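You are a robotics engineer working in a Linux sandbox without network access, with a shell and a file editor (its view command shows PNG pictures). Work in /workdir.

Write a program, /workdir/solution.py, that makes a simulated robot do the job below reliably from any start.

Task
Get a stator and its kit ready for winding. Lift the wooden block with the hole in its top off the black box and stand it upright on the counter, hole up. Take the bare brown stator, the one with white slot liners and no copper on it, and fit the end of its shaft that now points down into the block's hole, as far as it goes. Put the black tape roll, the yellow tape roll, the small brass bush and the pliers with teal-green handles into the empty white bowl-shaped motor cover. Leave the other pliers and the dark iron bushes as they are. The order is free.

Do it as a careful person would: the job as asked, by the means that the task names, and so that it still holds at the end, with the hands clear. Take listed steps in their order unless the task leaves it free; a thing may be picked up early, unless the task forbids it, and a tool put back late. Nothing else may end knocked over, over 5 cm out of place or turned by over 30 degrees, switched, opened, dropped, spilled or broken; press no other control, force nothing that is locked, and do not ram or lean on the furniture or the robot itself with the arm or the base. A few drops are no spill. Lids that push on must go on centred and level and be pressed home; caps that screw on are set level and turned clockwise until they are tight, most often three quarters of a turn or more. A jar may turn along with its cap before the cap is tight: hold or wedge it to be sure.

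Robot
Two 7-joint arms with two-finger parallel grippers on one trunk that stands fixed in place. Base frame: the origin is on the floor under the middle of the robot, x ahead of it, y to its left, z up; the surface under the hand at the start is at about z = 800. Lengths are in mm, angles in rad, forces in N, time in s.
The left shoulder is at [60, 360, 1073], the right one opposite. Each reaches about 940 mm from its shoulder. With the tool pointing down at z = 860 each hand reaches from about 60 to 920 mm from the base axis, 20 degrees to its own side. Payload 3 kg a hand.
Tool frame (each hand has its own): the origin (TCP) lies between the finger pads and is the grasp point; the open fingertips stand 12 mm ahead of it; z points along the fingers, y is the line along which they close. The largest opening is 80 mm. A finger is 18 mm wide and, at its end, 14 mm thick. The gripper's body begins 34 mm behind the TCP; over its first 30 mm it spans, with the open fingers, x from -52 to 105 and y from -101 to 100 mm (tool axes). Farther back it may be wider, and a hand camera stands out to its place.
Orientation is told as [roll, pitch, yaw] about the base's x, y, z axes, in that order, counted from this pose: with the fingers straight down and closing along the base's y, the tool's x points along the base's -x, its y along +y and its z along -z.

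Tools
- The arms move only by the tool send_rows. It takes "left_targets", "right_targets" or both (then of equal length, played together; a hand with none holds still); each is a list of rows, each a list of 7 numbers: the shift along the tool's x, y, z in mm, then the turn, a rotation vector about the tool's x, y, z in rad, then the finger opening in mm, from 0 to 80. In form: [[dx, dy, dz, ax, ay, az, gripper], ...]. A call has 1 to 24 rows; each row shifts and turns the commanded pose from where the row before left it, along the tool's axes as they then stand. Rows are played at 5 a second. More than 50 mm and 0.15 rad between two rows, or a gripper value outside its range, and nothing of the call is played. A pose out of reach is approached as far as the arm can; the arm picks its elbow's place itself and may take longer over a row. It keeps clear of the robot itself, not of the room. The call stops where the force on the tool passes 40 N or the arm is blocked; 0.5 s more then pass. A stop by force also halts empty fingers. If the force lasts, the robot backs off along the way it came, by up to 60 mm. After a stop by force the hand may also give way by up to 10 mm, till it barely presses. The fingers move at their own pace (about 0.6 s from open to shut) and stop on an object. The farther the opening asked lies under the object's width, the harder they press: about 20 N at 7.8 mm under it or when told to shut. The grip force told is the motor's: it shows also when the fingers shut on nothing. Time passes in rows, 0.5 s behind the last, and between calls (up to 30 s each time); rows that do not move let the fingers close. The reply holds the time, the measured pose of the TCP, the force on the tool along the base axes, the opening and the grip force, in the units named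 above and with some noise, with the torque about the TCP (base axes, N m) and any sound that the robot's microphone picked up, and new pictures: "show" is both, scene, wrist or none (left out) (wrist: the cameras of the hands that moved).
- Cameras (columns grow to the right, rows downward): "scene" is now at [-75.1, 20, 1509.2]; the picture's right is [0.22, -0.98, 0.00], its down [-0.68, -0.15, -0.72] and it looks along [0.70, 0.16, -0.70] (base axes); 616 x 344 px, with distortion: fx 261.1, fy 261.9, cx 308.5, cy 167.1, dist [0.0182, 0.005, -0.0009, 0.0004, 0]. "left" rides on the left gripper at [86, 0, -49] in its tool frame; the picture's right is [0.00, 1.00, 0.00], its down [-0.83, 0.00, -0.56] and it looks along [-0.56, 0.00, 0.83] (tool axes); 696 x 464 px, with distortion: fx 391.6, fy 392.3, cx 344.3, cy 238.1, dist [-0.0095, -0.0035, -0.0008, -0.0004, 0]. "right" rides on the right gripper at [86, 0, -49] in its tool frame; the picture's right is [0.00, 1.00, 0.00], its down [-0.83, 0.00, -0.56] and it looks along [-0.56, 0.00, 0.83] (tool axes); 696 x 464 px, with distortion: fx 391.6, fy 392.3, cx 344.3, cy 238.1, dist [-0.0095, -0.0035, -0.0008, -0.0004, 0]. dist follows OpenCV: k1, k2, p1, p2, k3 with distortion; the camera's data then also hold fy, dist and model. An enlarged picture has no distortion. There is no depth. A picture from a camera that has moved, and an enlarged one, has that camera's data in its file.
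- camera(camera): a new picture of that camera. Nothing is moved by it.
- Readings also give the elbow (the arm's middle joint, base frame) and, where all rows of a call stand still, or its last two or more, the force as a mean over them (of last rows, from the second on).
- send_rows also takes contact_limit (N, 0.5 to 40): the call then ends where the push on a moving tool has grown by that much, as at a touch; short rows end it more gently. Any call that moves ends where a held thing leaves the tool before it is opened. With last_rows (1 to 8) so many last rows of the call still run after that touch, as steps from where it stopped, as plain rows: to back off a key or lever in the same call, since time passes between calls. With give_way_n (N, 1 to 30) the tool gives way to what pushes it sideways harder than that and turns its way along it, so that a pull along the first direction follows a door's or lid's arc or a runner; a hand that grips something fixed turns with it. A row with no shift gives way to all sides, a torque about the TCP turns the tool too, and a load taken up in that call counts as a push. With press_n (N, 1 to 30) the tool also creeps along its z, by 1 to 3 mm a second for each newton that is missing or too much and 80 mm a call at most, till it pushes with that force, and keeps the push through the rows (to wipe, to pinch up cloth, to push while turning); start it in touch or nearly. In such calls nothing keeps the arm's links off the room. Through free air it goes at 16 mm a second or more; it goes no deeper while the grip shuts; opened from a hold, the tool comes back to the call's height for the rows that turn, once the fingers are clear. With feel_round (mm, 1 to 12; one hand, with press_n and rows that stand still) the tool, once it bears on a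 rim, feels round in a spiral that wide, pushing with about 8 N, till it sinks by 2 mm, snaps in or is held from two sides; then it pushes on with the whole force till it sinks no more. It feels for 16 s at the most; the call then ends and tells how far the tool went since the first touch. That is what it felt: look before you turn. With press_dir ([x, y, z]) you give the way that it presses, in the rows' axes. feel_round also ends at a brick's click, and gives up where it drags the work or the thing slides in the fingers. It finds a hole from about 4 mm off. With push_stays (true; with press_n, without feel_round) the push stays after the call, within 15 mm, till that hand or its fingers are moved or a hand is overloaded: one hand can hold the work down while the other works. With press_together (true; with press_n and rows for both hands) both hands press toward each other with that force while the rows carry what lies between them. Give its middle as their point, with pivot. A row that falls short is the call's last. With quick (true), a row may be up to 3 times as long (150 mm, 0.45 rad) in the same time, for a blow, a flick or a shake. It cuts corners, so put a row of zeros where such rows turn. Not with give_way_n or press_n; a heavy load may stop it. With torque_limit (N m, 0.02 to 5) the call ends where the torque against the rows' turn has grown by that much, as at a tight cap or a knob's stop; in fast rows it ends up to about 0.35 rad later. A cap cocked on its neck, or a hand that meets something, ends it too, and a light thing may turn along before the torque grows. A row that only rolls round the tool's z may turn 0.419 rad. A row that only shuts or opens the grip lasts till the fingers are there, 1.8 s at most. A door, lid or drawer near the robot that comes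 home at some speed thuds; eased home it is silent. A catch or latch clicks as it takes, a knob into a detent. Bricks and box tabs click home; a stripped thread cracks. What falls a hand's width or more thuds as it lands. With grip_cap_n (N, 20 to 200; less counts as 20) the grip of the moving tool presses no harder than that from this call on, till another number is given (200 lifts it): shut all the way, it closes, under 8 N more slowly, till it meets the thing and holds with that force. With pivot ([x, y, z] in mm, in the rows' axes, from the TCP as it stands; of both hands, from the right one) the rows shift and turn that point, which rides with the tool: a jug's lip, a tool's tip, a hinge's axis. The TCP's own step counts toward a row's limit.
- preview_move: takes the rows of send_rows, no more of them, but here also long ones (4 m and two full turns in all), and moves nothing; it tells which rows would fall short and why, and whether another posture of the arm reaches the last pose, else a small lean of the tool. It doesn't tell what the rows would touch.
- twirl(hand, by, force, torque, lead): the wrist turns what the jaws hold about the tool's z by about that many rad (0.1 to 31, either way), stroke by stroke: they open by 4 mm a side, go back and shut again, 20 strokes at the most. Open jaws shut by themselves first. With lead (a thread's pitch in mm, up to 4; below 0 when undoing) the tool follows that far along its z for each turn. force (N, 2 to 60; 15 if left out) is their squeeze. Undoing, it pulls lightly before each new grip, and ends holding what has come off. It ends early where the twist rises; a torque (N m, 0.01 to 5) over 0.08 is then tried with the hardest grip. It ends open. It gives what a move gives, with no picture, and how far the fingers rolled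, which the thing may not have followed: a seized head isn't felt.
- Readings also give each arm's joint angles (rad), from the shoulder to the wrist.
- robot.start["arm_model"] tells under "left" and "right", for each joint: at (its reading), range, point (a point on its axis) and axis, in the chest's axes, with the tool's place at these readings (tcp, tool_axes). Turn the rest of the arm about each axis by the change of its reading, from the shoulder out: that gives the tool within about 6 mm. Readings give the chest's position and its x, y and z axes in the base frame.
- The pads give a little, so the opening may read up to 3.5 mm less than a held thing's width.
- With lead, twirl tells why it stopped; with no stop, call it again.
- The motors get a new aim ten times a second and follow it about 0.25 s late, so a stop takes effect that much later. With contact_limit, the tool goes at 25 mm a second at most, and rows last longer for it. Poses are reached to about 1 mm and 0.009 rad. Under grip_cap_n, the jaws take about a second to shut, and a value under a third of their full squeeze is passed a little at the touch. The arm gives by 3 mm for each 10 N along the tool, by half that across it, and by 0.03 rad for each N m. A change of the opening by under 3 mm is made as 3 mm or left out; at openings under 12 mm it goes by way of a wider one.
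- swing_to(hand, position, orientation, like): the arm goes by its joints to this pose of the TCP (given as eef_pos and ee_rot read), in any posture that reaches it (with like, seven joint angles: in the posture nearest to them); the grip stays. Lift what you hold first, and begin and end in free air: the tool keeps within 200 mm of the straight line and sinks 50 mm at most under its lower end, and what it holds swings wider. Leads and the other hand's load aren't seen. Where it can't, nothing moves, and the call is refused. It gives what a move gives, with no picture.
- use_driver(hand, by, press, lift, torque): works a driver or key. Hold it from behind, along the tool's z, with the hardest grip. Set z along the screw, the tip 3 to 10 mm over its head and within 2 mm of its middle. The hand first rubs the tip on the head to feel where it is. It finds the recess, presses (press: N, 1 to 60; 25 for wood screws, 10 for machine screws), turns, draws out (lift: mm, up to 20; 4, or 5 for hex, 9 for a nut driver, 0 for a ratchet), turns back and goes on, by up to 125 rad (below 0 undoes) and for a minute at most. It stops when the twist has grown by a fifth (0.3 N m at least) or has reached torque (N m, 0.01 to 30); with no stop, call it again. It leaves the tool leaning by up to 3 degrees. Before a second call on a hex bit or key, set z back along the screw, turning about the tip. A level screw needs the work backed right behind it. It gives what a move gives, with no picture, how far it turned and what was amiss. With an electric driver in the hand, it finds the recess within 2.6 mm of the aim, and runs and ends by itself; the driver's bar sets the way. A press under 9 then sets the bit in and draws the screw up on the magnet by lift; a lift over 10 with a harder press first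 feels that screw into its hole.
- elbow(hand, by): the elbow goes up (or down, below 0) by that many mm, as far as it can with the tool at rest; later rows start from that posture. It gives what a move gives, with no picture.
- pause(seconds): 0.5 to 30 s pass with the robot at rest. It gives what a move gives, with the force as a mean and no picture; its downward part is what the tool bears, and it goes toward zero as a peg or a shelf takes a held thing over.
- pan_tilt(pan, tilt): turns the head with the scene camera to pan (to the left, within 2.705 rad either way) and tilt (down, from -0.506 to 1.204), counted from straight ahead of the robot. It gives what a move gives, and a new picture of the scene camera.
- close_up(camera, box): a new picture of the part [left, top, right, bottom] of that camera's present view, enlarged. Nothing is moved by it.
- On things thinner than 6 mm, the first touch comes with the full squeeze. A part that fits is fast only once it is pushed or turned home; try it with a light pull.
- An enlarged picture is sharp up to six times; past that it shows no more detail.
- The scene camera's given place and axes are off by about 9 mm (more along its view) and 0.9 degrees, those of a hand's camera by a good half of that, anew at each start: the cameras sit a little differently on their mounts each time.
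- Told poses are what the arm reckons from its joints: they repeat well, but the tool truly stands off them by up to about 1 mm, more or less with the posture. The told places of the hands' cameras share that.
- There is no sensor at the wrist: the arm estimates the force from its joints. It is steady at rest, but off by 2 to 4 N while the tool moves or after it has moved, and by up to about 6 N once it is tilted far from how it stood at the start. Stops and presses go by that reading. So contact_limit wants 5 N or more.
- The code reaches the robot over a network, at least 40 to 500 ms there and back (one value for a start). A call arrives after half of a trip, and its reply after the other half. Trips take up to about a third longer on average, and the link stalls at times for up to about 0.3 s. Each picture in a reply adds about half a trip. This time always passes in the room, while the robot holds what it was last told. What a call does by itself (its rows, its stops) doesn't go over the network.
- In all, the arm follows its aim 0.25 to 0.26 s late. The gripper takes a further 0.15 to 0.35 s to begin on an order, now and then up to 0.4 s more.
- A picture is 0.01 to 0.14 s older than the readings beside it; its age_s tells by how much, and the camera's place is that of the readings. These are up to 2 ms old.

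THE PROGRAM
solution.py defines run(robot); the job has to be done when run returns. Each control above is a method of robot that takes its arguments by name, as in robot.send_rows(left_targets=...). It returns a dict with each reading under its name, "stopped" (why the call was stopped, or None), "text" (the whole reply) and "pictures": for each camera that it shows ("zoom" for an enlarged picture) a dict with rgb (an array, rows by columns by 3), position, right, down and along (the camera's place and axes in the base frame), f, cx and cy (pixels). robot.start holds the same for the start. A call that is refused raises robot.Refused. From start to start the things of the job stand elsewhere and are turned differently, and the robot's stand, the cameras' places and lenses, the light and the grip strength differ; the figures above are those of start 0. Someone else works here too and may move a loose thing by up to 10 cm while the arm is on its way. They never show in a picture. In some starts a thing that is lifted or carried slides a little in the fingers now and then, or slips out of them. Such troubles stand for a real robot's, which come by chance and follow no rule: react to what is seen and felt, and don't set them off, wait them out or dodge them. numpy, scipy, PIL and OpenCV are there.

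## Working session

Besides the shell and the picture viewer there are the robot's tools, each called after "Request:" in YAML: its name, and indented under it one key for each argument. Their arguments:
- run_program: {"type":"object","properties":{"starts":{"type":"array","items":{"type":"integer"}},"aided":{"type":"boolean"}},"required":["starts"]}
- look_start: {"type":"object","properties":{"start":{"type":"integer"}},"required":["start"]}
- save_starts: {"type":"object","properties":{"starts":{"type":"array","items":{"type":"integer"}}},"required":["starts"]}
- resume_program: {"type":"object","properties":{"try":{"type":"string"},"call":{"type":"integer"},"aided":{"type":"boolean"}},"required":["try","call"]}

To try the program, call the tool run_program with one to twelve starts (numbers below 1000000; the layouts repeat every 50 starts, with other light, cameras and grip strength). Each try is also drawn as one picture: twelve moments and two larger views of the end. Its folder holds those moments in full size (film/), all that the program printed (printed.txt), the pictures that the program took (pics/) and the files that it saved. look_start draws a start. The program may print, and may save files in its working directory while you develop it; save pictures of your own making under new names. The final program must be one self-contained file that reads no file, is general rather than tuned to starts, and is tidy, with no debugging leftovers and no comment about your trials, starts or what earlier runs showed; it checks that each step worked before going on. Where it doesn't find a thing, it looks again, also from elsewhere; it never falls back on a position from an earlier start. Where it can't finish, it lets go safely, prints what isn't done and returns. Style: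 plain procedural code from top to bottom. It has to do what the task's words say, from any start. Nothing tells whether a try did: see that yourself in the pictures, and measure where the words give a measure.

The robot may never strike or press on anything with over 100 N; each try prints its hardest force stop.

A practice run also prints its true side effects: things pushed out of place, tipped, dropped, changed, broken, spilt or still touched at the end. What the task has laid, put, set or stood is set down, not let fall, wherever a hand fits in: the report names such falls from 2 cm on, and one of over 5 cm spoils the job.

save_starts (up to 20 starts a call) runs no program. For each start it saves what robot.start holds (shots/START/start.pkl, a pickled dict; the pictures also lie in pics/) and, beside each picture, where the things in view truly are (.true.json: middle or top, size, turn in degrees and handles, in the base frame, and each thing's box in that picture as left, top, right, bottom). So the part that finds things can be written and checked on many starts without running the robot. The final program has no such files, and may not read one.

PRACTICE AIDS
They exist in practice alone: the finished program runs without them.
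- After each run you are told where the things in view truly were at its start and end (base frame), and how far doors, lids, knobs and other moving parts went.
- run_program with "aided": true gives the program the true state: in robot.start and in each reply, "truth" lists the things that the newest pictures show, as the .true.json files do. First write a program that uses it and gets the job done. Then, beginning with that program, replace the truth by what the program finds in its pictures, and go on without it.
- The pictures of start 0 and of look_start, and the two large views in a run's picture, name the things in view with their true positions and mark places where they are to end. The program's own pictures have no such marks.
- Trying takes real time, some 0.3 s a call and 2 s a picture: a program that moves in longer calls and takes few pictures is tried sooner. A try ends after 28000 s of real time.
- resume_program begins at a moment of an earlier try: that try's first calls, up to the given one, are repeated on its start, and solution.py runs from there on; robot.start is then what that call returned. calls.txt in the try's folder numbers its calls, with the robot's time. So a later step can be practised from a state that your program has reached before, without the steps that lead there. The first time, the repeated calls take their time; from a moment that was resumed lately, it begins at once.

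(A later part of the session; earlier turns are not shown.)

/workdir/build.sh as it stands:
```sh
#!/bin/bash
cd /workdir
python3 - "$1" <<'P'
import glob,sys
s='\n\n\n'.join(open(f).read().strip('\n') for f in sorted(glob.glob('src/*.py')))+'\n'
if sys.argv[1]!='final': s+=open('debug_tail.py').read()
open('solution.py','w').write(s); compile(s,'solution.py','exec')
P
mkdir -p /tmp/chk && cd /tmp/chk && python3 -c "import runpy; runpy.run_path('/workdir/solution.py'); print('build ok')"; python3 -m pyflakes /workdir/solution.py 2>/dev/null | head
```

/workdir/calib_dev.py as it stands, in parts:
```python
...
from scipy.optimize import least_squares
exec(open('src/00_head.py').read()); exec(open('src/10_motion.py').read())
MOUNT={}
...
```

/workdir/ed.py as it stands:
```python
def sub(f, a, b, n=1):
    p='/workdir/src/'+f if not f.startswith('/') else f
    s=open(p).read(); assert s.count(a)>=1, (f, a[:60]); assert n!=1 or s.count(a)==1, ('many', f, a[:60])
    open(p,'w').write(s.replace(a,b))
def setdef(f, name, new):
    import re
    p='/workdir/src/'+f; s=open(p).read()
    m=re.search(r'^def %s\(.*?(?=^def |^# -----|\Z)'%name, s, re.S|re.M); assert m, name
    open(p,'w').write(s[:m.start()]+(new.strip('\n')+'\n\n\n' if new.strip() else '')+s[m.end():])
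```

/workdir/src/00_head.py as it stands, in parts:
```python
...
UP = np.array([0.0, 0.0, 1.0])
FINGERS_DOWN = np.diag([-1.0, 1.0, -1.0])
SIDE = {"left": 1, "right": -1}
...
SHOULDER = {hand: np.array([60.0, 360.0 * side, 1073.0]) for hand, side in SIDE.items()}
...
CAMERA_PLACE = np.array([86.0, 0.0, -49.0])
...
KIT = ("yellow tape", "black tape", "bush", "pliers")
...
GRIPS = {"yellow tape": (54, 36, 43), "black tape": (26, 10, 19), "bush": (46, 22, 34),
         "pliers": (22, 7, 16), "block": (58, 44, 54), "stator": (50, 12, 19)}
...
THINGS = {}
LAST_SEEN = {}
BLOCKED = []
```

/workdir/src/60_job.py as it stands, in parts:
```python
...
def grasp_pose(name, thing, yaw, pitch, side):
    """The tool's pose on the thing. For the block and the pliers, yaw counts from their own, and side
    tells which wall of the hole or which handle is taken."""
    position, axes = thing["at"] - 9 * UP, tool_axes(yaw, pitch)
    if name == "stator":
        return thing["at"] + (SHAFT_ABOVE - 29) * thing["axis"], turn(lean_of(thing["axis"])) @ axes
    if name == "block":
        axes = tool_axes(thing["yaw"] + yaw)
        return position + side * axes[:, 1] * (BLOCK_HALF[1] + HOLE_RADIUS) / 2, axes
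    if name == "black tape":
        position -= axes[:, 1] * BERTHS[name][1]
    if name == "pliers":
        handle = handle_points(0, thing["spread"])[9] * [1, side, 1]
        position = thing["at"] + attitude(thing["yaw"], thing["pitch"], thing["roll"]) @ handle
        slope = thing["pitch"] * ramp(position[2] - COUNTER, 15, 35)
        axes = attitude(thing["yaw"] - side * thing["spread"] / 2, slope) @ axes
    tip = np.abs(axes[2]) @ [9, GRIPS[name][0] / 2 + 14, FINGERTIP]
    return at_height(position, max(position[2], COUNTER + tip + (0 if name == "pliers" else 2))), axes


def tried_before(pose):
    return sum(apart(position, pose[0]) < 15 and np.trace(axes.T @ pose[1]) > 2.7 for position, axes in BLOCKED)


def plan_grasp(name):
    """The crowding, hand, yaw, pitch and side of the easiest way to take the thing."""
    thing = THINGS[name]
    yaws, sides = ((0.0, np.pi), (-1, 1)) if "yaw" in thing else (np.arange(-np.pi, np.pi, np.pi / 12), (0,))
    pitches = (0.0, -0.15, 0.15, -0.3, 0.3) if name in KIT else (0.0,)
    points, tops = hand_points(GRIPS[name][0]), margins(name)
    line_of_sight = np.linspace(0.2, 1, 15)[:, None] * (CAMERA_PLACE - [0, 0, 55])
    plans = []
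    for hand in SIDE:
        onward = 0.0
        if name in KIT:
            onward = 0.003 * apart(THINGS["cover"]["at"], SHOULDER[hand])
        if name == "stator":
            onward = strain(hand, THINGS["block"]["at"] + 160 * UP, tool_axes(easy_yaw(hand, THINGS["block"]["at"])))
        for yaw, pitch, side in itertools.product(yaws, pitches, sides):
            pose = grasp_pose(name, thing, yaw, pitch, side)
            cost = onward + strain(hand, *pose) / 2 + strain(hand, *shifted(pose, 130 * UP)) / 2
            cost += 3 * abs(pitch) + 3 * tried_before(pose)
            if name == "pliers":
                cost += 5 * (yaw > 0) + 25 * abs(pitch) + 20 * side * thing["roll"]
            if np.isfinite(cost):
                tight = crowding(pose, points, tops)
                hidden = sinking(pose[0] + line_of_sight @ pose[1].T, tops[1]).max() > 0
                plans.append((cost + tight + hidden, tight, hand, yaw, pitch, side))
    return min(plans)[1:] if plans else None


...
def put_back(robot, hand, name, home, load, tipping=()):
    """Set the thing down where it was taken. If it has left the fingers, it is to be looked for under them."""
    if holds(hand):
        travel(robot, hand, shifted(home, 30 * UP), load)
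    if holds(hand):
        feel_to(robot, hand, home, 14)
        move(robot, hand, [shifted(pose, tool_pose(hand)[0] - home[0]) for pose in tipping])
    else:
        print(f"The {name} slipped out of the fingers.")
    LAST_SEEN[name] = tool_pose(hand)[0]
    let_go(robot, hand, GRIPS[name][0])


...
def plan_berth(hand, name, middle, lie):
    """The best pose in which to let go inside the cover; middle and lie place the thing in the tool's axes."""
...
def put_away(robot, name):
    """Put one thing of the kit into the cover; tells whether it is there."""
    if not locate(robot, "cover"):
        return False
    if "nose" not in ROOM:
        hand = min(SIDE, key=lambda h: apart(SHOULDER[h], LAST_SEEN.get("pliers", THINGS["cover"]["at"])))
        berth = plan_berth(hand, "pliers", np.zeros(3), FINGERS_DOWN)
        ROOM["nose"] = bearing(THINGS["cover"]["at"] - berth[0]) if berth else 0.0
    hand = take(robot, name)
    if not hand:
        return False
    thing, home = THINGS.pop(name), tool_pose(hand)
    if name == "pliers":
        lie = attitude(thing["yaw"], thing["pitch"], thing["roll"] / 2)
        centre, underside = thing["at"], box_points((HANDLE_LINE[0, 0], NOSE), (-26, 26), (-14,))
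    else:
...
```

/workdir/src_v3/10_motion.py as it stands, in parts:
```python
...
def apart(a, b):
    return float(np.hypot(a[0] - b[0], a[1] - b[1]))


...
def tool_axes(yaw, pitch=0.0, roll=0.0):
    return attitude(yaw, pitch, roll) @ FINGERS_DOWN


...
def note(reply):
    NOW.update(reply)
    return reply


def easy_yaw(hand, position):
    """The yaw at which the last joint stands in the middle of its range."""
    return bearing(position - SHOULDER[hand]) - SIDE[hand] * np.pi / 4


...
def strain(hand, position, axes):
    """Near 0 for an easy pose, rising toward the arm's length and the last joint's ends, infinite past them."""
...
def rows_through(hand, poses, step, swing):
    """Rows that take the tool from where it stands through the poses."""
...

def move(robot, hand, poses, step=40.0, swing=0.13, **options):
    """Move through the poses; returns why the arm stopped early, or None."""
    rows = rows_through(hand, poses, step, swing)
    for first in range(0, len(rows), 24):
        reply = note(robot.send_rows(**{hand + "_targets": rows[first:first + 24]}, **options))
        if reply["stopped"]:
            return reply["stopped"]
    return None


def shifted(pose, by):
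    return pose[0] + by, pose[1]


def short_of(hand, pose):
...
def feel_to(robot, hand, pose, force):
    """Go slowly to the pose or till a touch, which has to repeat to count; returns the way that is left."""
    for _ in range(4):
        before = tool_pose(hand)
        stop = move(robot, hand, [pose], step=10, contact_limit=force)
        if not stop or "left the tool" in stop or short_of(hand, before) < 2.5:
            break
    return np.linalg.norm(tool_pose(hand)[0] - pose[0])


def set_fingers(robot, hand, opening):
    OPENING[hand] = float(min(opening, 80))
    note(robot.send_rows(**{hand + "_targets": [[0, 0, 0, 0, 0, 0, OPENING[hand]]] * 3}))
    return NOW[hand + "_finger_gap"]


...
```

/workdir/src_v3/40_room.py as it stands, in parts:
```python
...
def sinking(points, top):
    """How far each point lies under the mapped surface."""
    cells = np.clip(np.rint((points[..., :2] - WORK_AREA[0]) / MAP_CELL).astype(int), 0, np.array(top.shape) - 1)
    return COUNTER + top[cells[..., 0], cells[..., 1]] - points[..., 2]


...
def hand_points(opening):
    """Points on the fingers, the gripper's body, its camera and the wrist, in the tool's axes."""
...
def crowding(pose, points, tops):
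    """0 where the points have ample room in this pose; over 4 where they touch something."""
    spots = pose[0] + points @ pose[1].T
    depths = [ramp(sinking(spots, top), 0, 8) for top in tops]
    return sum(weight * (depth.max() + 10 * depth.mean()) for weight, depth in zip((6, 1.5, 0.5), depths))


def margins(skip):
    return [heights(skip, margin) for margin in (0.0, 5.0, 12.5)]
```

```bash
cd /workdir && python3 - <<'P'
from ed import *
setdef('10_motion.py','move','''def move(robot, hand, poses, step=40.0, swing=0.13, **options):
    """Move through the poses; returns why the arm stopped early, or None."""
    rows = rows_through(hand, poses, step, swing)
    for first in range(0, len(rows), 24):
        try:
            stop = note(robot.send_rows(**{hand + "_targets": rows[first:first + 24]}, **options))["stopped"]
        except robot.Refused as refusal:
            return f"refused: {refusal}"
        if stop:
            if "left the tool" in stop:
                set_fingers(robot, hand, 0)
            return stop
    return None
''')
sub('10_motion.py','stop = move(robot, hand, [pose], step=10, contact_limit=force)','stop = move(robot, hand, [pose], step=3.6, contact_limit=force)')
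f='60_job.py'
sub(f,'(0 if name == "pliers" else 2)','(0.5 if name == "pliers" else 2)')
setdef(f,'plan_grasp','''def onward_cost(name, hand, yaw):
    """How hard it is for this hand to bring the thing to where it belongs."""
    if name == "stator":
        hole = THINGS["block"]["at"]
        return strain(hand, hole + 160 * UP, tool_axes(easy_yaw(hand, hole)))
    if name == "pliers" and not plan_berth(hand, name, np.zeros(3), tool_axes(yaw).T):
        return np.inf
    return 0.003 * apart(THINGS["cover"]["at"], SHOULDER[hand]) if name in KIT else 0.0


def plan_grasp(name):
    """The crowding, hand, yaw, pitch and side of the easiest way to take the thing."""
    thing = THINGS[name]
    yaws, sides = ((0.0, np.pi), (-1, 1)) if "yaw" in thing else (np.arange(-np.pi, np.pi, np.pi / 12), (0,))
    pitches = (0.0, -0.15, 0.15, -0.3, 0.3) if name in KIT else (0.0,)
    points, tops = hand_points(GRIPS[name][0]), margins(name)
    line_of_sight = np.linspace(0.2, 1, 15)[:, None] * (CAMERA_PLACE - [0, 0, 55])
    plans = []
    for hand, yaw in itertools.product(SIDE, yaws):
        onward = onward_cost(name, hand, yaw)
        for pitch, side in itertools.product(pitches, sides):
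            pose = grasp_pose(name, thing, yaw, pitch, side)
            cost = onward + strain(hand, *pose) / 2 + strain(hand, *shifted(pose, 130 * UP)) / 2
            cost += 3 * abs(pitch) + 3 * tried_before(pose)
            if name == "pliers":
                cost += 3 * (yaw > 0) + 15 * abs(pitch) + 20 * side * thing["roll"]
            if np.isfinite(cost):
                tight = crowding(pose, points, tops)
                hidden = sinking(pose[0] + line_of_sight @ pose[1].T, tops[1]).max() > 0
                plans.append((cost + tight + hidden, tight, hand, yaw, pitch, side))
    return min(plans)[1:] if plans else None
''')
sub(f,'''        hand = min(SIDE, key=lambda h: apart(SHOULDER[h], LAST_SEEN.get("pliers", THINGS["cover"]["at"])))
        berth = plan_berth(hand, "pliers", np.zeros(3), FINGERS_DOWN)
''','''        plan = "pliers" in THINGS and plan_grasp("pliers")
        berth = plan and plan_berth(plan[1], "pliers", np.zeros(3), tool_axes(plan[2]).T)
''')
sub(f,'''        feel_to(robot, hand, home, 14)
''','''        feel_to(robot, hand, home, 14)
        BLOCKED.append(home)
''')
P
./build.sh
```

```text
build ok
```

Request:
run_program:
  starts: [6,8,9,10,11,12,14,15,16,17]
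  aided: true

```text
start 6: the program did not end by itself; ended at 49 s after 28 calls; force stops 0; side effects: none; picture: runs/015_start6/film.png
truly, at the start (base frame, mm): wooden stator stand middle [610.0, -230.0, 905.0], turned -90.0 degrees; bare stator middle [392.0, 90.0, 866.0], turned -82.0 degrees; stator stand hole top [610.0, -230.0, 924.0], turned -90.0 degrees; insulating tape roll middle [507.0, 331.0, 809.0], turned -90.0 degrees; spare cover top [640.0, 70.0, 807.0], turned -90.0 degrees; yellow tape roll middle [531.0, 148.0, 809.0], turned 75.0 degrees; brass shaft bush middle [559.0, -55.0, 807.0], turned -91.0 degrees; teal nose pliers middle [450.0, 365.0, 808.0], turned -5.0 degrees; gold fan motor shaft middle [635.0, 302.0, 879.0], turned to 0.0 degrees (shut 0.0, open 360.0); brown fan motor shaft middle [799.0, -135.0, 895.0], turned to 0.0 degrees (shut 0.0, open 360.0); gold fan motor middle [635.0, 302.0, 833.0], turned -70.0 degrees; slate fan motor shaft middle [618.0, 505.0, 920.0], turned to 0.0 degrees (shut 0.0, open 360.0); teal nose pliers handle middle [433.0, 388.0, 816.0], turned to 1.0 degrees (shut 0.0, open 34.0); yellow screwdriver middle [435.0, 273.0, 812.0], turned 85.0 degrees; black ballast box middle [610.0, -230.0, 827.0], turned -90.0 degrees; red nose pliers middle [455.0, 395.0, 805.0], turned -15.0 degrees
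truly, at the end (base frame, mm): wooden stator stand middle [610.0, -230.0, 905.0], turned -90.0 degrees; bare stator middle [392.0, 90.0, 866.0], turned -82.0 degrees; stator stand hole top [610.0, -230.0, 924.0], turned -90.0 degrees; insulating tape roll middle [507.0, 331.0, 809.0], turned -90.0 degrees; spare cover top [640.0, 70.0, 807.0], turned -90.0 degrees; yellow tape roll middle [531.0, 148.0, 809.0], turned 75.0 degrees; brass shaft bush middle [559.0, -55.0, 807.0], turned -91.0 degrees; teal nose pliers middle [450.0, 365.0, 808.0], turned -5.0 degrees; gold fan motor shaft middle [635.0, 302.0, 879.0], turned to 0.0 degrees (shut 0.0, open 360.0); slate fan motor shaft middle [618.0, 505.0, 920.0], turned to 0.0 degrees (shut 0.0, open 360.0); gold fan motor middle [635.0, 302.0, 833.0], turned -70.0 degrees; bottle cap middle [447.0, 647.0, 1093.0], turned -30.0 degrees; teal nose pliers handle middle [433.0, 388.0, 816.0], turned to 1.0 degrees (shut 0.0, open 34.0); red nose pliers middle [455.0, 395.0, 805.0], turned -15.0 degrees; red nose pliers handle middle [446.0, 419.0, 805.0], turned to 2.0 degrees (shut 0.0, open 34.0); wound stator middle [806.0, 151.0, 879.0], turned -80.0 degrees
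truly, parts that move: gold fan motor shaft turns from 0 (shut) to 360 (open) degrees: 0 at the start, 0 to 0 on the way, 0 at the end; brown fan motor shaft turns from 0 (shut) to 360 (open) degrees: 0 at the start, 0 to 0 on the way, 0 at the end; slate fan motor shaft turns from 0 (shut) to 360 (open) degrees: 0 at the start, 0 to 0 on the way, 0 at the end; teal nose pliers handle turns from 0 (shut) to 34 (open) degrees: 1 at the start, 1 to 1 on the way, 1 at the end; red nose pliers handle turns from 0 (shut) to 34 (open) degrees: 2 at the start, 2 to 2 on the way, 2 at the end; pink combination pliers handle turns from 0 (shut) to 34 (open) degrees: 5 at the start, 5 to 5 on the way, 5 at the end

start 8: the program ran to its end; ended at 298 s after 141 calls; force stops 0; side effects: none; picture: runs/015_start8/film.png
truly, at the start (base frame, mm): wooden stator stand middle [810.0, -230.0, 905.0], turned -90.0 degrees; bare stator middle [592.0, 90.0, 866.0], turned -82.0 degrees; stator stand hole top [810.0, -230.0, 924.0], turned -90.0 degrees; insulating tape roll middle [707.0, 331.0, 809.0], turned -90.0 degrees; spare cover top [840.0, 70.0, 807.0], turned -90.0 degrees; yellow tape roll middle [690.0, 210.0, 809.0], turned -90.0 degrees; brass shaft bush middle [636.0, -68.0, 807.0], turned 81.0 degrees; teal nose pliers middle [650.0, 365.0, 808.0], turned -5.0 degrees; yellow screwdriver middle [635.0, 273.0, 812.0], turned 85.0 degrees; teal nose pliers handle middle [633.0, 388.0, 816.0], turned to 1.0 degrees (shut 0.0, open 34.0); red nose pliers middle [655.0, 395.0, 805.0], turned -15.0 degrees; gold fan motor shaft middle [835.0, 302.0, 879.0], turned to 0.0 degrees (shut 0.0, open 360.0); red nose pliers handle middle [646.0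, 419.0, 805.0], turned to 2.0 degrees (shut 0.0, open 34.0); bottle cap middle [647.0, 647.0, 1093.0], turned -30.0 degrees; gold fan motor middle [835.0, 302.0, 833.0], turned -70.0 degrees; pink combination pliers middle [628.0, 506.0, 807.0], turned -19.0 degrees
truly, at the end (base frame, mm): wooden stator stand middle [636.0, -115.0, 850.0], turned -89.0 degrees; bare stator middle [636.0, -113.0, 931.0], turned -14.0 degrees; insulating tape roll middle [825.0, 91.0, 831.0], turned 90.0 degrees; spare cover top [834.0, 67.0, 807.0], turned -97.0 degrees; yellow tape roll middle [806.0, 55.0, 823.0], turned 108.0 degrees; brass shaft bush middle [789.0, 48.0, 838.0], turned 111.0 degrees; teal nose pliers middle [650.0, 365.0, 808.0], turned -5.0 degrees; bottle cap middle [647.0, 647.0, 1093.0], turned -30.0 degrees
truly, parts that move: teal nose pliers handle turns from 0 (shut) to 34 (open) degrees: 1 at the start, 1 to 1 on the way, 1 at the end; gold fan motor shaft turns from 0 (shut) to 360 (open) degrees: 0 at the start, 0 to 0 on the way, -0 at the end; red nose pliers handle turns from 0 (shut) to 34 (open) degrees: 2 at the start, 2 to 2 on the way, 2 at the end; brown fan motor shaft turns from 0 (shut) to 360 (open) degrees: 0 at the start, 0 to 0 on the way, 0 at the end; slate fan motor shaft turns from 0 (shut) to 360 (open) degrees: 0 at the start, 0 to 0 on the way, 0 at the end; capacitor drawer slides from 0 (shut) to 300 (open) mm: 0 at the start, 0 to 0 on the way, 0 at the end; bearing drawer slides from 0 (shut) to 300 (open) mm: 0 at the start, 0 to 0 on the way, 0 at the end; tool drawer slides from 0 (shut) to 300 (open) mm: 0 at the start, 0 to 0 on the way, 0 at the end
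Not done: pliers

start 9: the program ran to its end; ended at 320 s after 173 calls; force stops 0; side effects: none; picture: runs/015_start9/film.png
truly, at the start (base frame, mm): wooden stator stand middle [660.0, -230.0, 905.0], turned -90.0 degrees; bare stator middle [442.0, 90.0, 866.0], turned -82.0 degrees; stator stand hole top [660.0, -230.0, 924.0], turned -90.0 degrees; insulating tape roll middle [557.0, 331.0, 809.0], turned -90.0 degrees; spare cover top [690.0, 70.0, 807.0], turned -90.0 degrees; yellow tape roll middle [540.0, 210.0, 809.0], turned -90.0 degrees; brass shaft bush middle [583.0, 155.0, 807.0], turned -147.0 degrees; teal nose pliers middle [500.0, 365.0, 808.0], turned -5.0 degrees; gold fan motor shaft middle [685.0, 302.0, 879.0], turned to 0.0 degrees (shut 0.0, open 360.0); yellow screwdriver middle [485.0, 273.0, 812.0], turned 85.0 degrees; teal nose pliers handle middle [483.0, 388.0, 816.0], turned to 1.0 degrees (shut 0.0, open 34.0); gold fan motor middle [685.0, 302.0, 833.0], turned -70.0 degrees; red nose pliers middle [505.0, 395.0, 805.0], turned -15.0 degrees; slate fan motor shaft middle [668.0, 505.0, 920.0], turned to 0.0 degrees (shut 0.0, open 360.0); red nose pliers handle middle [496.0, 419.0, 805.0], turned to 2.0 degrees (shut 0.0, open 34.0); bottle cap middle [497.0, 647.0, 1093.0], turned -30.0 degrees
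truly, at the end (base frame, mm): wooden stator stand middle [500.0, -228.0, 850.0], turned -90.0 degrees; bare stator middle [501.0, -227.0, 931.0], turned -148.0 degrees; insulating tape roll middle [710.0, 79.0, 827.0], turned -114.0 degrees; spare cover top [689.0, 70.0, 807.0], turned -92.0 degrees; yellow tape roll middle [658.0, 71.0, 823.0], turned -154.0 degrees; brass shaft bush middle [648.0, 89.0, 834.0], turned -149.0 degrees; teal nose pliers middle [667.0, 83.0, 851.0], turned -77.0 degrees; bottle cap middle [497.0, 647.0, 1093.0], turned -30.0 degrees; water bottle middle [497.0, 647.0, 949.0], turned -30.0 degrees; slate fan motor shaft middle [668.0, 505.0, 920.0], turned to 0.0 degrees (shut 0.0, open 360.0); pink combination pliers middle [478.0, 506.0, 807.0], turned -19.0 degrees; red nose pliers middle [505.0, 395.0, 805.0], turned -15.0 degrees; red nose pliers handle middle [496.0, 419.0, 805.0], turned to 2.0 degrees (shut 0.0, open 34.0)
truly, parts that move: gold fan motor shaft turns from 0 (shut) to 360 (open) degrees: 0 at the start, 0 to 0 on the way, 0 at the end; teal nose pliers handle turns from 0 (shut) to 34 (open) degrees: 1 at the start, -0 to 3 on the way, 3 at the end; slate fan motor shaft turns from 0 (shut) to 360 (open) degrees: 0 at the start, 0 to 0 on the way, 0 at the end; red nose pliers handle turns from 0 (shut) to 34 (open) degrees: 2 at the start, 2 to 2 on the way, 2 at the end; brown fan motor shaft turns from 0 (shut) to 360 (open) degrees: 0 at the start, 0 to 0 on the way, 0 at the end; capacitor drawer slides from 0 (shut) to 300 (open) mm: 0 at the start, 0 to 0 on the way, 0 at the end; bearing drawer slides from 0 (shut) to 300 (open) mm: 0 at the start, 0 to 0 on the way, 0 at the end; tool drawer slides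 from 0 (shut) to 300 (open) mm: 0 at the start, 0 to 0 on the way, 0 at the end
All done.

start 10: the program ran to its end; ended at 343 s after 162 calls; force stops 0; side effects: none; picture: runs/015_start10/film.png
truly, at the start (base frame, mm): wooden stator stand middle [660.0, -230.0, 905.0], turned -90.0 degrees; bare stator middle [442.0, 90.0, 866.0], turned -82.0 degrees; stator stand hole top [660.0, -230.0, 924.0], turned -90.0 degrees; insulating tape roll middle [557.0, 331.0, 809.0], turned -90.0 degrees; spare cover top [690.0, 70.0, 807.0], turned -90.0 degrees; yellow tape roll middle [540.0, 210.0, 809.0], turned -90.0 degrees; brass shaft bush middle [589.0, -85.0, 807.0], turned 41.0 degrees; teal nose pliers middle [500.0, 365.0, 808.0], turned -5.0 degrees; gold fan motor shaft middle [685.0, 302.0, 879.0], turned to 0.0 degrees (shut 0.0, open 360.0); black ballast box middle [660.0, -230.0, 827.0], turned -90.0 degrees; brown fan motor shaft middle [849.0, -135.0, 895.0], turned to 0.0 degrees (shut 0.0, open 360.0); slate fan motor shaft middle [668.0, 505.0, 920.0], turned to 0.0 degrees (shut 0.0, open 360.0); gold fan motor middle [685.0, 302.0, 833.0], turned -70.0 degrees; bottle cap middle [497.0, 647.0, 1093.0], turned -30.0 degrees
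truly, at the end (base frame, mm): wooden stator stand middle [503.0, -224.0, 850.0], turned -90.0 degrees; bare stator middle [505.0, -222.0, 931.0], turned -148.0 degrees; insulating tape roll middle [708.0, 77.0, 827.0], turned -97.0 degrees; spare cover top [687.0, 69.0, 807.0], turned -97.0 degrees; yellow tape roll middle [656.0, 63.0, 822.0], turned 35.0 degrees; brass shaft bush middle [666.0, 103.0, 820.0], turned 31.0 degrees; teal nose pliers middle [667.0, 85.0, 855.0], turned -74.0 degrees; bottle cap middle [497.0, 647.0, 1093.0], turned -30.0 degrees; water bottle middle [497.0, 647.0, 949.0], turned -30.0 degrees; slate fan motor shaft middle [668.0, 505.0, 920.0], turned to 0.0 degrees (shut 0.0, open 360.0); pink combination pliers middle [478.0, 506.0, 807.0], turned -19.0 degrees; red nose pliers middle [505.0, 395.0, 805.0], turned -15.0 degrees; red nose pliers handle middle [496.0, 419.0, 805.0], turned to 2.0 degrees (shut 0.0, open 34.0)
truly, parts that move: gold fan motor shaft turns from 0 (shut) to 360 (open) degrees: 0 at the start, 0 to 0 on the way, 0 at the end; brown fan motor shaft turns from 0 (shut) to 360 (open) degrees: 0 at the start, 0 to 0 on the way, 0 at the end; slate fan motor shaft turns from 0 (shut) to 360 (open) degrees: 0 at the start, 0 to 0 on the way, 0 at the end; teal nose pliers handle turns from 0 (shut) to 34 (open) degrees: 1 at the start, 0.4 to 1.9 on the way, 1.9 at the end; red nose pliers handle turns from 0 (shut) to 34 (open) degrees: 2 at the start, 2 to 2 on the way, 2 at the end; capacitor drawer slides from 0 (shut) to 300 (open) mm: 0 at the start, 0 to 0 on the way, 0 at the end; bearing drawer slides from 0 (shut) to 300 (open) mm: 0 at the start, 0 to 0 on the way, 0 at the end; tool drawer slides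 from 0 (shut) to 300 (open) mm: 0 at the start, 0 to 0 on the way, 0 at the end
All done.

start 11: the program did not end by itself; ended at 43 s after 28 calls; force stops 0; side effects: none; picture: runs/015_start11/film.png
truly, at the start (base frame, mm): wooden stator stand middle [560.0, -230.0, 905.0], turned -90.0 degrees; bare stator middle [342.0, 90.0, 866.0], turned -82.0 degrees; stator stand hole top [560.0, -230.0, 924.0], turned -90.0 degrees; insulating tape roll middle [457.0, 331.0, 809.0], turned -90.0 degrees; spare cover top [590.0, 70.0, 807.0], turned -90.0 degrees; yellow tape roll middle [476.0, 79.0, 809.0], turned 153.0 degrees; brass shaft bush middle [485.0, -82.0, 807.0], turned -117.0 degrees; teal nose pliers middle [400.0, 365.0, 808.0], turned -5.0 degrees; gold fan motor shaft middle [585.0, 302.0, 879.0], turned to 0.0 degrees (shut 0.0, open 360.0); wound stator middle [756.0, 151.0, 879.0], turned -80.0 degrees; gold fan motor middle [585.0, 302.0, 833.0], turned -70.0 degrees; black ballast box middle [560.0, -230.0, 827.0], turned -90.0 degrees; brown fan motor shaft middle [749.0, -135.0, 895.0], turned to 0.0 degrees (shut 0.0, open 360.0); slate fan motor shaft middle [568.0, 505.0, 920.0], turned to 0.0 degrees (shut 0.0, open 360.0); spare motor cover middle [590.0, 70.0, 833.0], turned -90.0 degrees; threading wire middle [643.0, 179.0, 805.0], turned -90.0 degrees
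truly, at the end (base frame, mm): wooden stator stand middle [560.0, -230.0, 905.0], turned -90.0 degrees; bare stator middle [342.0, 90.0, 866.0], turned -82.0 degrees; stator stand hole top [560.0, -230.0, 924.0], turned -90.0 degrees; insulating tape roll middle [457.0, 331.0, 809.0], turned -90.0 degrees; spare cover top [590.0, 70.0, 807.0], turned -90.0 degrees; yellow tape roll middle [476.0, 79.0, 809.0], turned 153.0 degrees; brass shaft bush middle [485.0, -82.0, 807.0], turned -117.0 degrees; teal nose pliers middle [400.0, 365.0, 808.0], turned -5.0 degrees; gold fan motor shaft middle [585.0, 302.0, 879.0], turned to 0.0 degrees (shut 0.0, open 360.0); slate fan motor shaft middle [568.0, 505.0, 920.0], turned to 0.0 degrees (shut 0.0, open 360.0); gold fan motor middle [585.0, 302.0, 833.0], turned -70.0 degrees; bottle cap middle [397.0, 647.0, 1093.0], turned -30.0 degrees; wound stator middle [756.0, 151.0, 879.0], turned -80.0 degrees; wound stator middle [752.0, 342.0, 879.0], turned -80.0 degrees; teal nose pliers handle middle [383.0, 388.0, 816.0], turned to 1.0 degrees (shut 0.0, open 34.0); slate fan motor middle [568.0, 505.0, 833.0], turned -40.0 degrees
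truly, parts that move: gold fan motor shaft turns from 0 (shut) to 360 (open) degrees: 0 at the start, 0 to 0 on the way, 0 at the end; brown fan motor shaft turns from 0 (shut) to 360 (open) degrees: 0 at the start, 0 to 0 on the way, 0 at the end; slate fan motor shaft turns from 0 (shut) to 360 (open) degrees: 0 at the start, 0 to 0 on the way, 0 at the end; teal nose pliers handle turns from 0 (shut) to 34 (open) degrees: 1 at the start, 1 to 1 on the way, 1 at the end; red nose pliers handle turns from 0 (shut) to 34 (open) degrees: 2 at the start, 2 to 2 on the way, 2 at the end

start 12: the program ran to its end; ended at 280 s after 153 calls; force stops 0; side effects: none; picture: runs/015_start12/film.png
truly, at the start (base frame, mm): wooden stator stand middle [610.0, -180.0, 905.0], turned -90.0 degrees; bare stator middle [392.0, 140.0, 866.0], turned -82.0 degrees; stator stand hole top [610.0, -180.0, 924.0], turned -90.0 degrees; insulating tape roll middle [507.0, 381.0, 809.0], turned -90.0 degrees; spare cover top [640.0, 120.0, 807.0], turned -90.0 degrees; yellow tape roll middle [490.0, 260.0, 809.0], turned -90.0 degrees; brass shaft bush middle [515.0, 195.0, 807.0], turned 88.0 degrees; teal nose pliers middle [450.0, 415.0, 808.0], turned -5.0 degrees; gold fan motor shaft middle [635.0, 352.0, 879.0], turned to 0.0 degrees (shut 0.0, open 360.0); slate fan motor shaft middle [618.0, 555.0, 920.0], turned to 0.0 degrees (shut 0.0, open 360.0); gold fan motor middle [635.0, 352.0, 833.0], turned -70.0 degrees; bottle cap middle [447.0, 697.0, 1093.0], turned -30.0 degrees; teal nose pliers handle middle [433.0, 438.0, 816.0], turned to 1.0 degrees (shut 0.0, open 34.0); yellow screwdriver middle [435.0, 323.0, 812.0], turned 85.0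 degrees; red nose pliers middle [455.0, 445.0, 805.0], turned -15.0 degrees; wound stator middle [806.0, 201.0, 879.0], turned -80.0 degrees
truly, at the end (base frame, mm): wooden stator stand middle [452.0, -161.0, 850.0], turned -90.0 degrees; bare stator middle [454.0, -162.0, 931.0], turned -161.0 degrees; insulating tape roll middle [655.0, 141.0, 827.0], turned -93.0 degrees; spare cover top [640.0, 121.0, 807.0], turned -91.0 degrees; yellow tape roll middle [609.0, 119.0, 823.0], turned -154.0 degrees; brass shaft bush middle [597.0, 130.0, 834.0], turned -81.0 degrees; teal nose pliers middle [617.0, 132.0, 852.0], turned -65.0 degrees; bottle cap middle [447.0, 697.0, 1093.0], turned -30.0 degrees; slate fan motor shaft middle [618.0, 555.0, 920.0], turned to 0.0 degrees (shut 0.0, open 360.0); water bottle middle [447.0, 697.0, 949.0], turned -30.0 degrees; red nose pliers middle [455.0, 445.0, 805.0], turned -15.0 degrees; gold fan motor shaft middle [635.0, 352.0, 879.0], turned to 0.0 degrees (shut 0.0, open 360.0); red nose pliers handle middle [446.0, 469.0, 805.0], turned to 2.0 degrees (shut 0.0, open 34.0); yellow screwdriver middle [435.0, 323.0, 812.0], turned 85.0 degrees
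truly, parts that move: gold fan motor shaft turns from 0 (shut) to 360 (open) degrees: 0 at the start, 0 to 0 on the way, 0 at the end; slate fan motor shaft turns from 0 (shut) to 360 (open) degrees: 0 at the start, 0 to 0 on the way, 0 at the end; teal nose pliers handle turns from 0 (shut) to 34 (open) degrees: 1 at the start, -0 to 1.3 on the way, 1.3 at the end; brown fan motor shaft turns from 0 (shut) to 360 (open) degrees: 0 at the start, 0 to 0 on the way, 0 at the end; red nose pliers handle turns from 0 (shut) to 34 (open) degrees: 2 at the start, 2 to 2 on the way, 2 at the end; capacitor drawer slides from 0 (shut) to 300 (open) mm: 0 at the start, 0 to 0 on the way, 0 at the end; bearing drawer slides from 0 (shut) to 300 (open) mm: 0 at the start, 0 to 0 on the way, 0 at the end; tool drawer slides from 0 (shut) to 300 (open) mm: 0 at the start, 0 to 0 on the way, 0 at the end
All done.

start 14: the program ran to its end; ended at 307 s after 154 calls; force stops 0; side effects: none; picture: runs/015_start14/film.png
truly, at the start (base frame, mm): wooden stator stand middle [610.0, -180.0, 905.0], turned -90.0 degrees; bare stator middle [392.0, 140.0, 866.0], turned -82.0 degrees; stator stand hole top [610.0, -180.0, 924.0], turned -90.0 degrees; insulating tape roll middle [507.0, 381.0, 809.0], turned -90.0 degrees; spare cover top [640.0, 120.0, 807.0], turned -90.0 degrees; yellow tape roll middle [490.0, 260.0, 809.0], turned -90.0 degrees; brass shaft bush middle [515.0, 193.0, 807.0], turned 14.0 degrees; teal nose pliers middle [450.0, 415.0, 808.0], turned -5.0 degrees; bottle cap middle [447.0, 697.0, 1093.0], turned -30.0 degrees; slate fan motor shaft middle [618.0, 555.0, 920.0], turned to 0.0 degrees (shut 0.0, open 360.0);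 black ballast box middle [610.0, -180.0, 827.0], turned -90.0 degrees; brown fan motor shaft middle [799.0, -85.0, 895.0], turned to 0.0 degrees (shut 0.0, open 360.0); gold fan motor shaft middle [635.0, 352.0, 879.0], turned to 0.0 degrees (shut 0.0, open 360.0); teal nose pliers handle middle [433.0, 438.0, 816.0], turned to 1.0 degrees (shut 0.0, open 34.0); brown fan motor middle [799.0, -85.0, 842.0], turned -90.0 degrees; water bottle middle [447.0, 697.0, 949.0], turned -30.0 degrees
truly, at the end (base frame, mm): wooden stator stand middle [451.0, -178.0, 850.0], turned -90.0 degrees; bare stator middle [452.0, -177.0, 931.0], turned -162.0 degrees; insulating tape roll middle [652.0, 136.0, 825.0], turned -89.0 degrees; spare cover top [639.0, 119.0, 807.0], turned -91.0 degrees; yellow tape roll middle [619.0, 95.0, 823.0], turned -112.0 degrees; brass shaft bush middle [606.0, 130.0, 820.0], turned -152.0 degrees; teal nose pliers middle [614.0, 126.0, 855.0], turned -53.0 degrees; bottle cap middle [447.0, 697.0, 1093.0], turned -30.0 degrees; slate fan motor shaft middle [618.0, 555.0, 920.0], turned to 0.0 degrees (shut 0.0, open 360.0); water bottle middle [447.0, 697.0, 949.0], turned -30.0 degrees; red nose pliers middle [455.0, 445.0, 805.0], turned -15.0 degrees; gold fan motor shaft middle [635.0, 352.0, 879.0], turned to 0.0 degrees (shut 0.0, open 360.0); red nose pliers handle middle [446.0, 469.0, 805.0], turned to 2.0 degrees (shut 0.0, open 34.0); yellow screwdriver middle [435.0, 323.0, 812.0], turned 85.0 degrees
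truly, parts that move: slate fan motor shaft turns from 0 (shut) to 360 (open) degrees: 0 at the start, 0 to 0 on the way, 0 at the end; brown fan motor shaft turns from 0 (shut) to 360 (open) degrees: 0 at the start, 0 to 0 on the way, 0 at the end; gold fan motor shaft turns from 0 (shut) to 360 (open) degrees: 0 at the start, 0 to 0 on the way, 0 at the end; teal nose pliers handle turns from 0 (shut) to 34 (open) degrees: 1 at the start, -0 to 1.4 on the way, 1.4 at the end; red nose pliers handle turns from 0 (shut) to 34 (open) degrees: 2 at the start, 2 to 2 on the way, 2 at the end; capacitor drawer slides from 0 (shut) to 300 (open) mm: 0 at the start, 0 to 0 on the way, 0 at the end; bearing drawer slides from 0 (shut) to 300 (open) mm: 0 at the start, 0 to 0 on the way, 0 at the end; tool drawer slides from 0 (shut) to 300 (open) mm: 0 at the start, 0 to 0 on the way, 0 at the end
All done.

start 15: the program ran to its end; ended at 296 s after 152 calls; force stops 0; side effects: none; picture: runs/015_start15/film.png
truly, at the start (base frame, mm): wooden stator stand middle [610.0, -230.0, 905.0], turned -90.0 degrees; bare stator middle [392.0, 90.0, 866.0], turned -82.0 degrees; stator stand hole top [610.0, -230.0, 924.0], turned -90.0 degrees; insulating tape roll middle [507.0, 331.0, 809.0], turned -90.0 degrees; spare cover top [640.0, 70.0, 807.0], turned -90.0 degrees; yellow tape roll middle [490.0, 210.0, 809.0], turned -90.0 degrees; brass shaft bush middle [559.0, -52.0, 807.0], turned -6.0 degrees; teal nose pliers middle [450.0, 365.0, 808.0], turned -5.0 degrees; gold fan motor shaft middle [635.0, 302.0, 879.0], turned to 0.0 degrees (shut 0.0, open 360.0); brown fan motor shaft middle [799.0, -135.0, 895.0], turned to 0.0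 degrees (shut 0.0, open 360.0); slate fan motor shaft middle [618.0, 505.0, 920.0], turned to 0.0 degrees (shut 0.0, open 360.0); black ballast box middle [610.0, -230.0, 827.0], turned -90.0 degrees; gold fan motor middle [635.0, 302.0, 833.0], turned -70.0 degrees; bottle cap middle [447.0, 647.0, 1093.0], turned -30.0 degrees; brown fan motor middle [799.0, -135.0, 842.0], turned -90.0 degrees; wound stator middle [806.0, 151.0, 879.0], turned -80.0 degrees
truly, at the end (base frame, mm): wooden stator stand middle [451.0, -228.0, 850.0], turned -90.0 degrees; bare stator middle [451.0, -227.0, 931.0], turned -149.0 degrees; stator stand hole top [451.0, -228.0, 869.0], turned -90.0 degrees; insulating tape roll middle [660.0, 75.0, 827.0], turned -126.0 degrees; spare cover top [641.0, 70.0, 807.0], turned -93.0 degrees; yellow tape roll middle [610.0, 65.0, 823.0], turned -158.0 degrees; brass shaft bush middle [621.0, 103.0, 820.0], turned 159.0 degrees; teal nose pliers middle [619.0, 84.0, 855.0], turned -76.0 degrees; bottle cap middle [447.0, 647.0, 1093.0], turned -30.0 degrees; water bottle middle [447.0, 647.0, 949.0], turned -30.0 degrees; slate fan motor shaft middle [618.0, 505.0, 920.0], turned to 0.0 degrees (shut 0.0, open 360.0); red nose pliers handle middle [446.0, 419.0, 805.0], turned to 2.0 degrees (shut 0.0, open 34.0); red nose pliers middle [455.0, 395.0, 805.0], turned -15.0 degrees; pink combination pliers middle [428.0, 506.0, 807.0], turned -19.0 degrees; pink combination pliers handle middle [417.0, 539.0, 807.0], turned to 5.0 degrees (shut 0.0, open 34.0); gold fan motor shaft middle [635.0, 302.0, 879.0], turned to 0.0 degrees (shut 0.0, open 360.0)
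truly, parts that move: gold fan motor shaft turns from 0 (shut) to 360 (open) degrees: 0 at the start, 0 to 0 on the way, 0 at the end; brown fan motor shaft turns from 0 (shut) to 360 (open) degrees: 0 at the start, 0 to 0 on the way, 0 at the end; slate fan motor shaft turns from 0 (shut) to 360 (open) degrees: 0 at the start, 0 to 0 on the way, 0 at the end; teal nose pliers handle turns from 0 (shut) to 34 (open) degrees: 1 at the start, 0.2 to 3.2 on the way, 3.2 at the end; red nose pliers handle turns from 0 (shut) to 34 (open) degrees: 2 at the start, 2 to 2 on the way, 2 at the end; pink combination pliers handle turns from 0 (shut) to 34 (open) degrees: 5 at the start, 5 to 5 on the way, 5 at the end; capacitor drawer slides from 0 (shut) to 300 (open) mm: 0 at the start, 0 to 0 on the way, 0 at the end; bearing drawer slides from 0 (shut) to 300 (open) mm: 0 at the start, 0 to 0 on the way, 0 at the end
All done.

start 16: the program ran to its end; ended at 278 s after 150 calls; force stops 0; side effects: none; picture: runs/015_start16/film.png
truly, at the start (base frame, mm): wooden stator stand middle [660.0, -180.0, 905.0], turned -90.0 degrees; bare stator middle [442.0, 140.0, 866.0], turned -82.0 degrees; stator stand hole top [660.0, -180.0, 924.0], turned -90.0 degrees; insulating tape roll middle [557.0, 381.0, 809.0], turned -90.0 degrees; spare cover top [690.0, 120.0, 807.0], turned -90.0 degrees; yellow tape roll middle [579.0, 183.0, 809.0], turned 93.0 degrees; brass shaft bush middle [559.0, 49.0, 807.0], turned 101.0 degrees; teal nose pliers middle [500.0, 415.0, 808.0], turned -5.0 degrees; gold fan motor shaft middle [685.0, 352.0, 879.0], turned to 0.0 degrees (shut 0.0, open 360.0); slate fan motor shaft middle [668.0, 555.0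, 920.0], turned to 0.0 degrees (shut 0.0, open 360.0); bottle cap middle [497.0, 697.0, 1093.0], turned -30.0 degrees; teal nose pliers handle middle [483.0, 438.0, 816.0], turned to 1.0 degrees (shut 0.0, open 34.0); gold fan motor middle [685.0, 352.0, 833.0], turned -70.0 degrees; red nose pliers middle [505.0, 445.0, 805.0], turned -15.0 degrees; red nose pliers handle middle [496.0, 469.0, 805.0], turned to 2.0 degrees (shut 0.0, open 34.0); yellow screwdriver middle [485.0, 323.0, 812.0], turned 85.0 degrees
truly, at the end (base frame, mm): wooden stator stand middle [502.0, -179.0, 850.0], turned -90.0 degrees; bare stator middle [504.0, -178.0, 931.0], turned -148.0 degrees; insulating tape roll middle [702.0, 143.0, 827.0], turned -92.0 degrees; spare cover top [690.0, 121.0, 807.0], turned -92.0 degrees; yellow tape roll middle [677.0, 93.0, 823.0], turned -5.0 degrees; brass shaft bush middle [657.0, 133.0, 819.0], turned 110.0 degrees; teal nose pliers middle [667.0, 117.0, 851.0], turned -36.0 degrees; bottle cap middle [497.0, 697.0, 1093.0], turned -30.0 degrees; water bottle middle [497.0, 697.0, 949.0], turned -30.0 degrees; slate fan motor shaft middle [668.0, 555.0, 920.0], turned to 0.0 degrees (shut 0.0, open 360.0); yellow screwdriver middle [485.0, 323.0, 812.0], turned 85.0 degrees; red nose pliers middle [505.0, 445.0, 805.0], turned -15.0 degrees; red nose pliers handle middle [496.0, 469.0, 805.0], turned to 2.0 degrees (shut 0.0, open 34.0)
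truly, parts that move: gold fan motor shaft turns from 0 (shut) to 360 (open) degrees: 0 at the start, 0 to 0 on the way, 0 at the end; slate fan motor shaft turns from 0 (shut) to 360 (open) degrees: 0 at the start, 0 to 0 on the way, 0 at the end; teal nose pliers handle turns from 0 (shut) to 34 (open) degrees: 1 at the start, -0 to 3 on the way, 3 at the end; red nose pliers handle turns from 0 (shut) to 34 (open) degrees: 2 at the start, 2 to 2 on the way, 2 at the end; brown fan motor shaft turns from 0 (shut) to 360 (open) degrees: 0 at the start, 0 to 0 on the way, 0 at the end; bearing drawer slides from 0 (shut) to 300 (open) mm: 0 at the start, 0 to 0 on the way, 0 at the end; capacitor drawer slides from 0 (shut) to 300 (open) mm: 0 at the start, 0 to 0 on the way, 0 at the end; tool drawer slides from 0 (shut) to 300 (open) mm: 0 at the start, 0 to 0 on the way, 0 at the end
All done.

start 17: the program ran to its end; ended at 375 s after 213 calls; force stops 0; side effects: none; picture: runs/015_start17/film.png
truly, at the start (base frame, mm): wooden stator stand middle [660.0, -230.0, 905.0], turned -90.0 degrees; bare stator middle [442.0, 90.0, 866.0], turned -82.0 degrees; stator stand hole top [660.0, -230.0, 924.0], turned -90.0 degrees; insulating tape roll middle [557.0, 331.0, 809.0], turned -90.0 degrees; spare cover top [690.0, 70.0, 807.0], turned -90.0 degrees; yellow tape roll middle [540.0, 210.0, 809.0], turned -90.0 degrees; brass shaft bush middle [571.0, -97.0, 807.0], turned -15.0 degrees; teal nose pliers middle [500.0, 365.0, 808.0], turned -5.0 degrees; gold fan motor shaft middle [685.0, 302.0, 879.0], turned to 0.0 degrees (shut 0.0, open 360.0); slate fan motor shaft middle [668.0, 505.0, 920.0], turned to 0.0 degrees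 (shut 0.0, open 360.0); gold fan motor middle [685.0, 302.0, 833.0], turned -70.0 degrees; black ballast box middle [660.0, -230.0, 827.0], turned -90.0 degrees; bottle cap middle [497.0, 647.0, 1093.0], turned -30.0 degrees; wound stator middle [856.0, 151.0, 879.0], turned -80.0 degrees; teal nose pliers handle middle [483.0, 388.0, 816.0], turned to 1.0 degrees (shut 0.0, open 34.0); wound stator middle [852.0, 342.0, 879.0], turned -80.0 degrees
truly, at the end (base frame, mm): wooden stator stand middle [501.0, -228.0, 850.0], turned -90.0 degrees; bare stator middle [501.0, -228.0, 931.0], turned -148.0 degrees; insulating tape roll middle [715.0, 73.0, 827.0], turned -128.0 degrees; spare cover top [691.0, 70.0, 807.0], turned -93.0 degrees; yellow tape roll middle [661.0, 68.0, 823.0], turned -17.0 degrees; brass shaft bush middle [678.0, 102.0, 820.0], turned 14.0 degrees; teal nose pliers middle [671.0, 87.0, 856.0], turned -73.0 degrees; bottle cap middle [497.0, 647.0, 1093.0], turned -30.0 degrees; water bottle middle [497.0, 647.0, 949.0], turned -30.0 degrees; slate fan motor shaft middle [668.0, 505.0, 920.0], turned to 0.0 degrees (shut 0.0, open 360.0); pink combination pliers middle [478.0, 506.0, 807.0], turned -19.0 degrees; red nose pliers middle [505.0, 395.0, 805.0], turned -15.0 degrees; red nose pliers handle middle [496.0, 419.0, 805.0], turned to 2.0 degrees (shut 0.0, open 34.0); pink combination pliers handle middle [467.0, 539.0, 807.0], turned to 5.0 degrees (shut 0.0, open 34.0)
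truly, parts that move: gold fan motor shaft turns from 0 (shut) to 360 (open) degrees: 0 at the start, 0 to 0 on the way, 0 at the end; slate fan motor shaft turns from 0 (shut) to 360 (open) degrees: 0 at the start, 0 to 0 on the way, 0 at the end; teal nose pliers handle turns from 0 (shut) to 34 (open) degrees: 1 at the start, 0 to 2.1 on the way, 2.1 at the end; brown fan motor shaft turns from 0 (shut) to 360 (open) degrees: 0 at the start, 0 to 0 on the way, 0 at the end; red nose pliers handle turns from 0 (shut) to 34 (open) degrees: 2 at the start, 2 to 2 on the way, 2 at the end; capacitor drawer slides from 0 (shut) to 300 (open) mm: 0 at the start, 0 to 0 on the way, 0 at the end; bearing drawer slides from 0 (shut) to 300 (open) mm: 0 at the start, 0 to 0 on the way, 0 at the end; tool drawer slides from 0 (shut) to 300 (open) mm: 0 at the start, 0 to 0 on the way, 0 at the end
All done.
```

```bash
cd /workdir; for s in 6 11; do echo == $s; cat runs/015_start$s/printed.txt | tail -5; tail -4 runs/015_start$s/log.txt | cut -c1-160; tail -2 runs/015_start$s/calls.txt | cut -c1-150; ls -l --time-style=full-iso runs/015_start$s/*.txt runs/015_start$s/view001.pkl runs/015_start$s/view013.pkl; done; free -m; nproc; cat /sys/fs/cgroup/memory.max /sys/fs/cgroup/memory.peak /sys/fs/cgroup/memory.events 2>/dev/null; ulimit -a | head -20; for d in runs/015_start*; do tail -1 $d/log.txt | cut -c1-60; done
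```

```text
== 6
39 travel [left,[[561.1,170.0,1153.5],rpy[0.00,0.54,0.00]]] -> True [560.4,169.3,1154.5] F[-1.00,-0.90,-0.60] gap 80.1
41 travel [left,[[478.9,270.0,1187.2],rpy[0.00,0.04,0.00]]] -> True [479.0,269.5,1187.0] F[-1.70,-0.50,0.50] gap 80.1
45 travel [left,[[553.7,309.0,1183.1],rpy[-0.00,0.09,-1.50]]] -> True [553.6,309.8,1183.0] F[-1.90,0.70,0.30] gap 80.1
48 travel [left,[[555.5,307.5,1175.3],rpy[0.00,0.19,-2.70]]] -> True [556.0,307.6,1175.4] F[-1.10,0.80,0.80] gap 80.1
27 48.4 s send_rows
28 48.7 s camera
-rw-r--r-- 1 agent agent    507 1970-01-01 00:00:00.000000000 +0000 runs/015_start6/calls.txt
-rw-r--r-- 1 agent agent   1541 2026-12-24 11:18:16.043605481 +0000 runs/015_start6/log.txt
-rw-r--r-- 1 agent agent      0 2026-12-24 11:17:06.048610827 +0000 runs/015_start6/printed.txt
-rw-r--r-- 1 agent agent 439633 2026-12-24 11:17:12.438690574 +0000 runs/015_start6/view001.pkl
-rw-r--r-- 1 agent agent 528380 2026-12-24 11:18:18.284814344 +0000 runs/015_start6/view013.pkl
== 11
35 travel [left,[[531.1,170.0,1153.5],rpy[0.00,0.54,0.00]]] -> True [530.3,168.8,1153.6] F[-2.60,-1.50,2.10] gap 79.9
37 travel [left,[[448.9,270.0,1187.2],rpy[0.00,0.04,0.00]]] -> True [449.5,270.6,1187.2] F[-1.60,0.20,-0.70] gap 79.9
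40 travel [left,[[523.7,309.0,1183.1],rpy[-0.00,0.09,-1.50]]] -> True [523.6,308.7,1183.8] F[-2.10,0.00,0.90] gap 79.9
43 travel [left,[[525.5,307.5,1175.3],rpy[0.00,0.19,-2.70]]] -> True [525.1,307.3,1175.5] F[-1.60,-0.40,0.60] gap 79.9
27 43.2 s send_rows
28 43.3 s camera
-rw-r--r-- 1 agent agent    505 1970-01-01 00:00:00.000000000 +0000 runs/015_start11/calls.txt
-rw-r--r-- 1 agent agent   1537 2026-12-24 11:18:53.836411993 +0000 runs/015_start11/log.txt
-rw-r--r-- 1 agent agent      0 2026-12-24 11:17:48.464414928 +0000 runs/015_start11/printed.txt
-rw-r--r-- 1 agent agent 497061 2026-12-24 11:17:55.104755839 +0000 runs/015_start11/view001.pkl
-rw-r--r-- 1 agent agent 485554 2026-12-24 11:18:55.594722612 +0000 runs/015_start11/view013.pkl
               total        used        free      shared  buff/cache   available
Mem:            3984         331        3636          13         239        3652
Swap:              0           0           0
2
real-time non-blocking time  (microseconds, -R) unlimited
core file size              (blocks, -c) 0
data seg size               (kbytes, -d) unlimited
scheduling priority                 (-e) 0
file size                   (blocks, -f) unlimited
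pending signals                     (-i) 15873
max locked memory           (kbytes, -l) 8192
max memory size             (kbytes, -m) unlimited
open files                          (-n) 20000
pipe size                (512 bytes, -p) 8
POSIX message queues         (bytes, -q) 819200
real-time priority                  (-r) 0
stack size                  (kbytes, -s) 8192
cpu time                   (seconds, -t) unlimited
max user processes                  (-u) 15873
virtual memory              (kbytes, -v) unlimited
file locks                          (-x) unlimited
342 cpu 54.582217547
43 travel [left,[[525.5,307.5,1175.3],rpy[0.00,0.19,-2.70]]]
280 cpu 49.514274977
306 cpu 58.170095348
296 cpu 46.716672657
278 cpu 57.394745402
375 cpu 57.689937754
48 travel [left,[[555.5,307.5,1175.3],rpy[0.00,0.19,-2.70]]]
298 cpu 53.99316965
320 cpu 48.937866869
```

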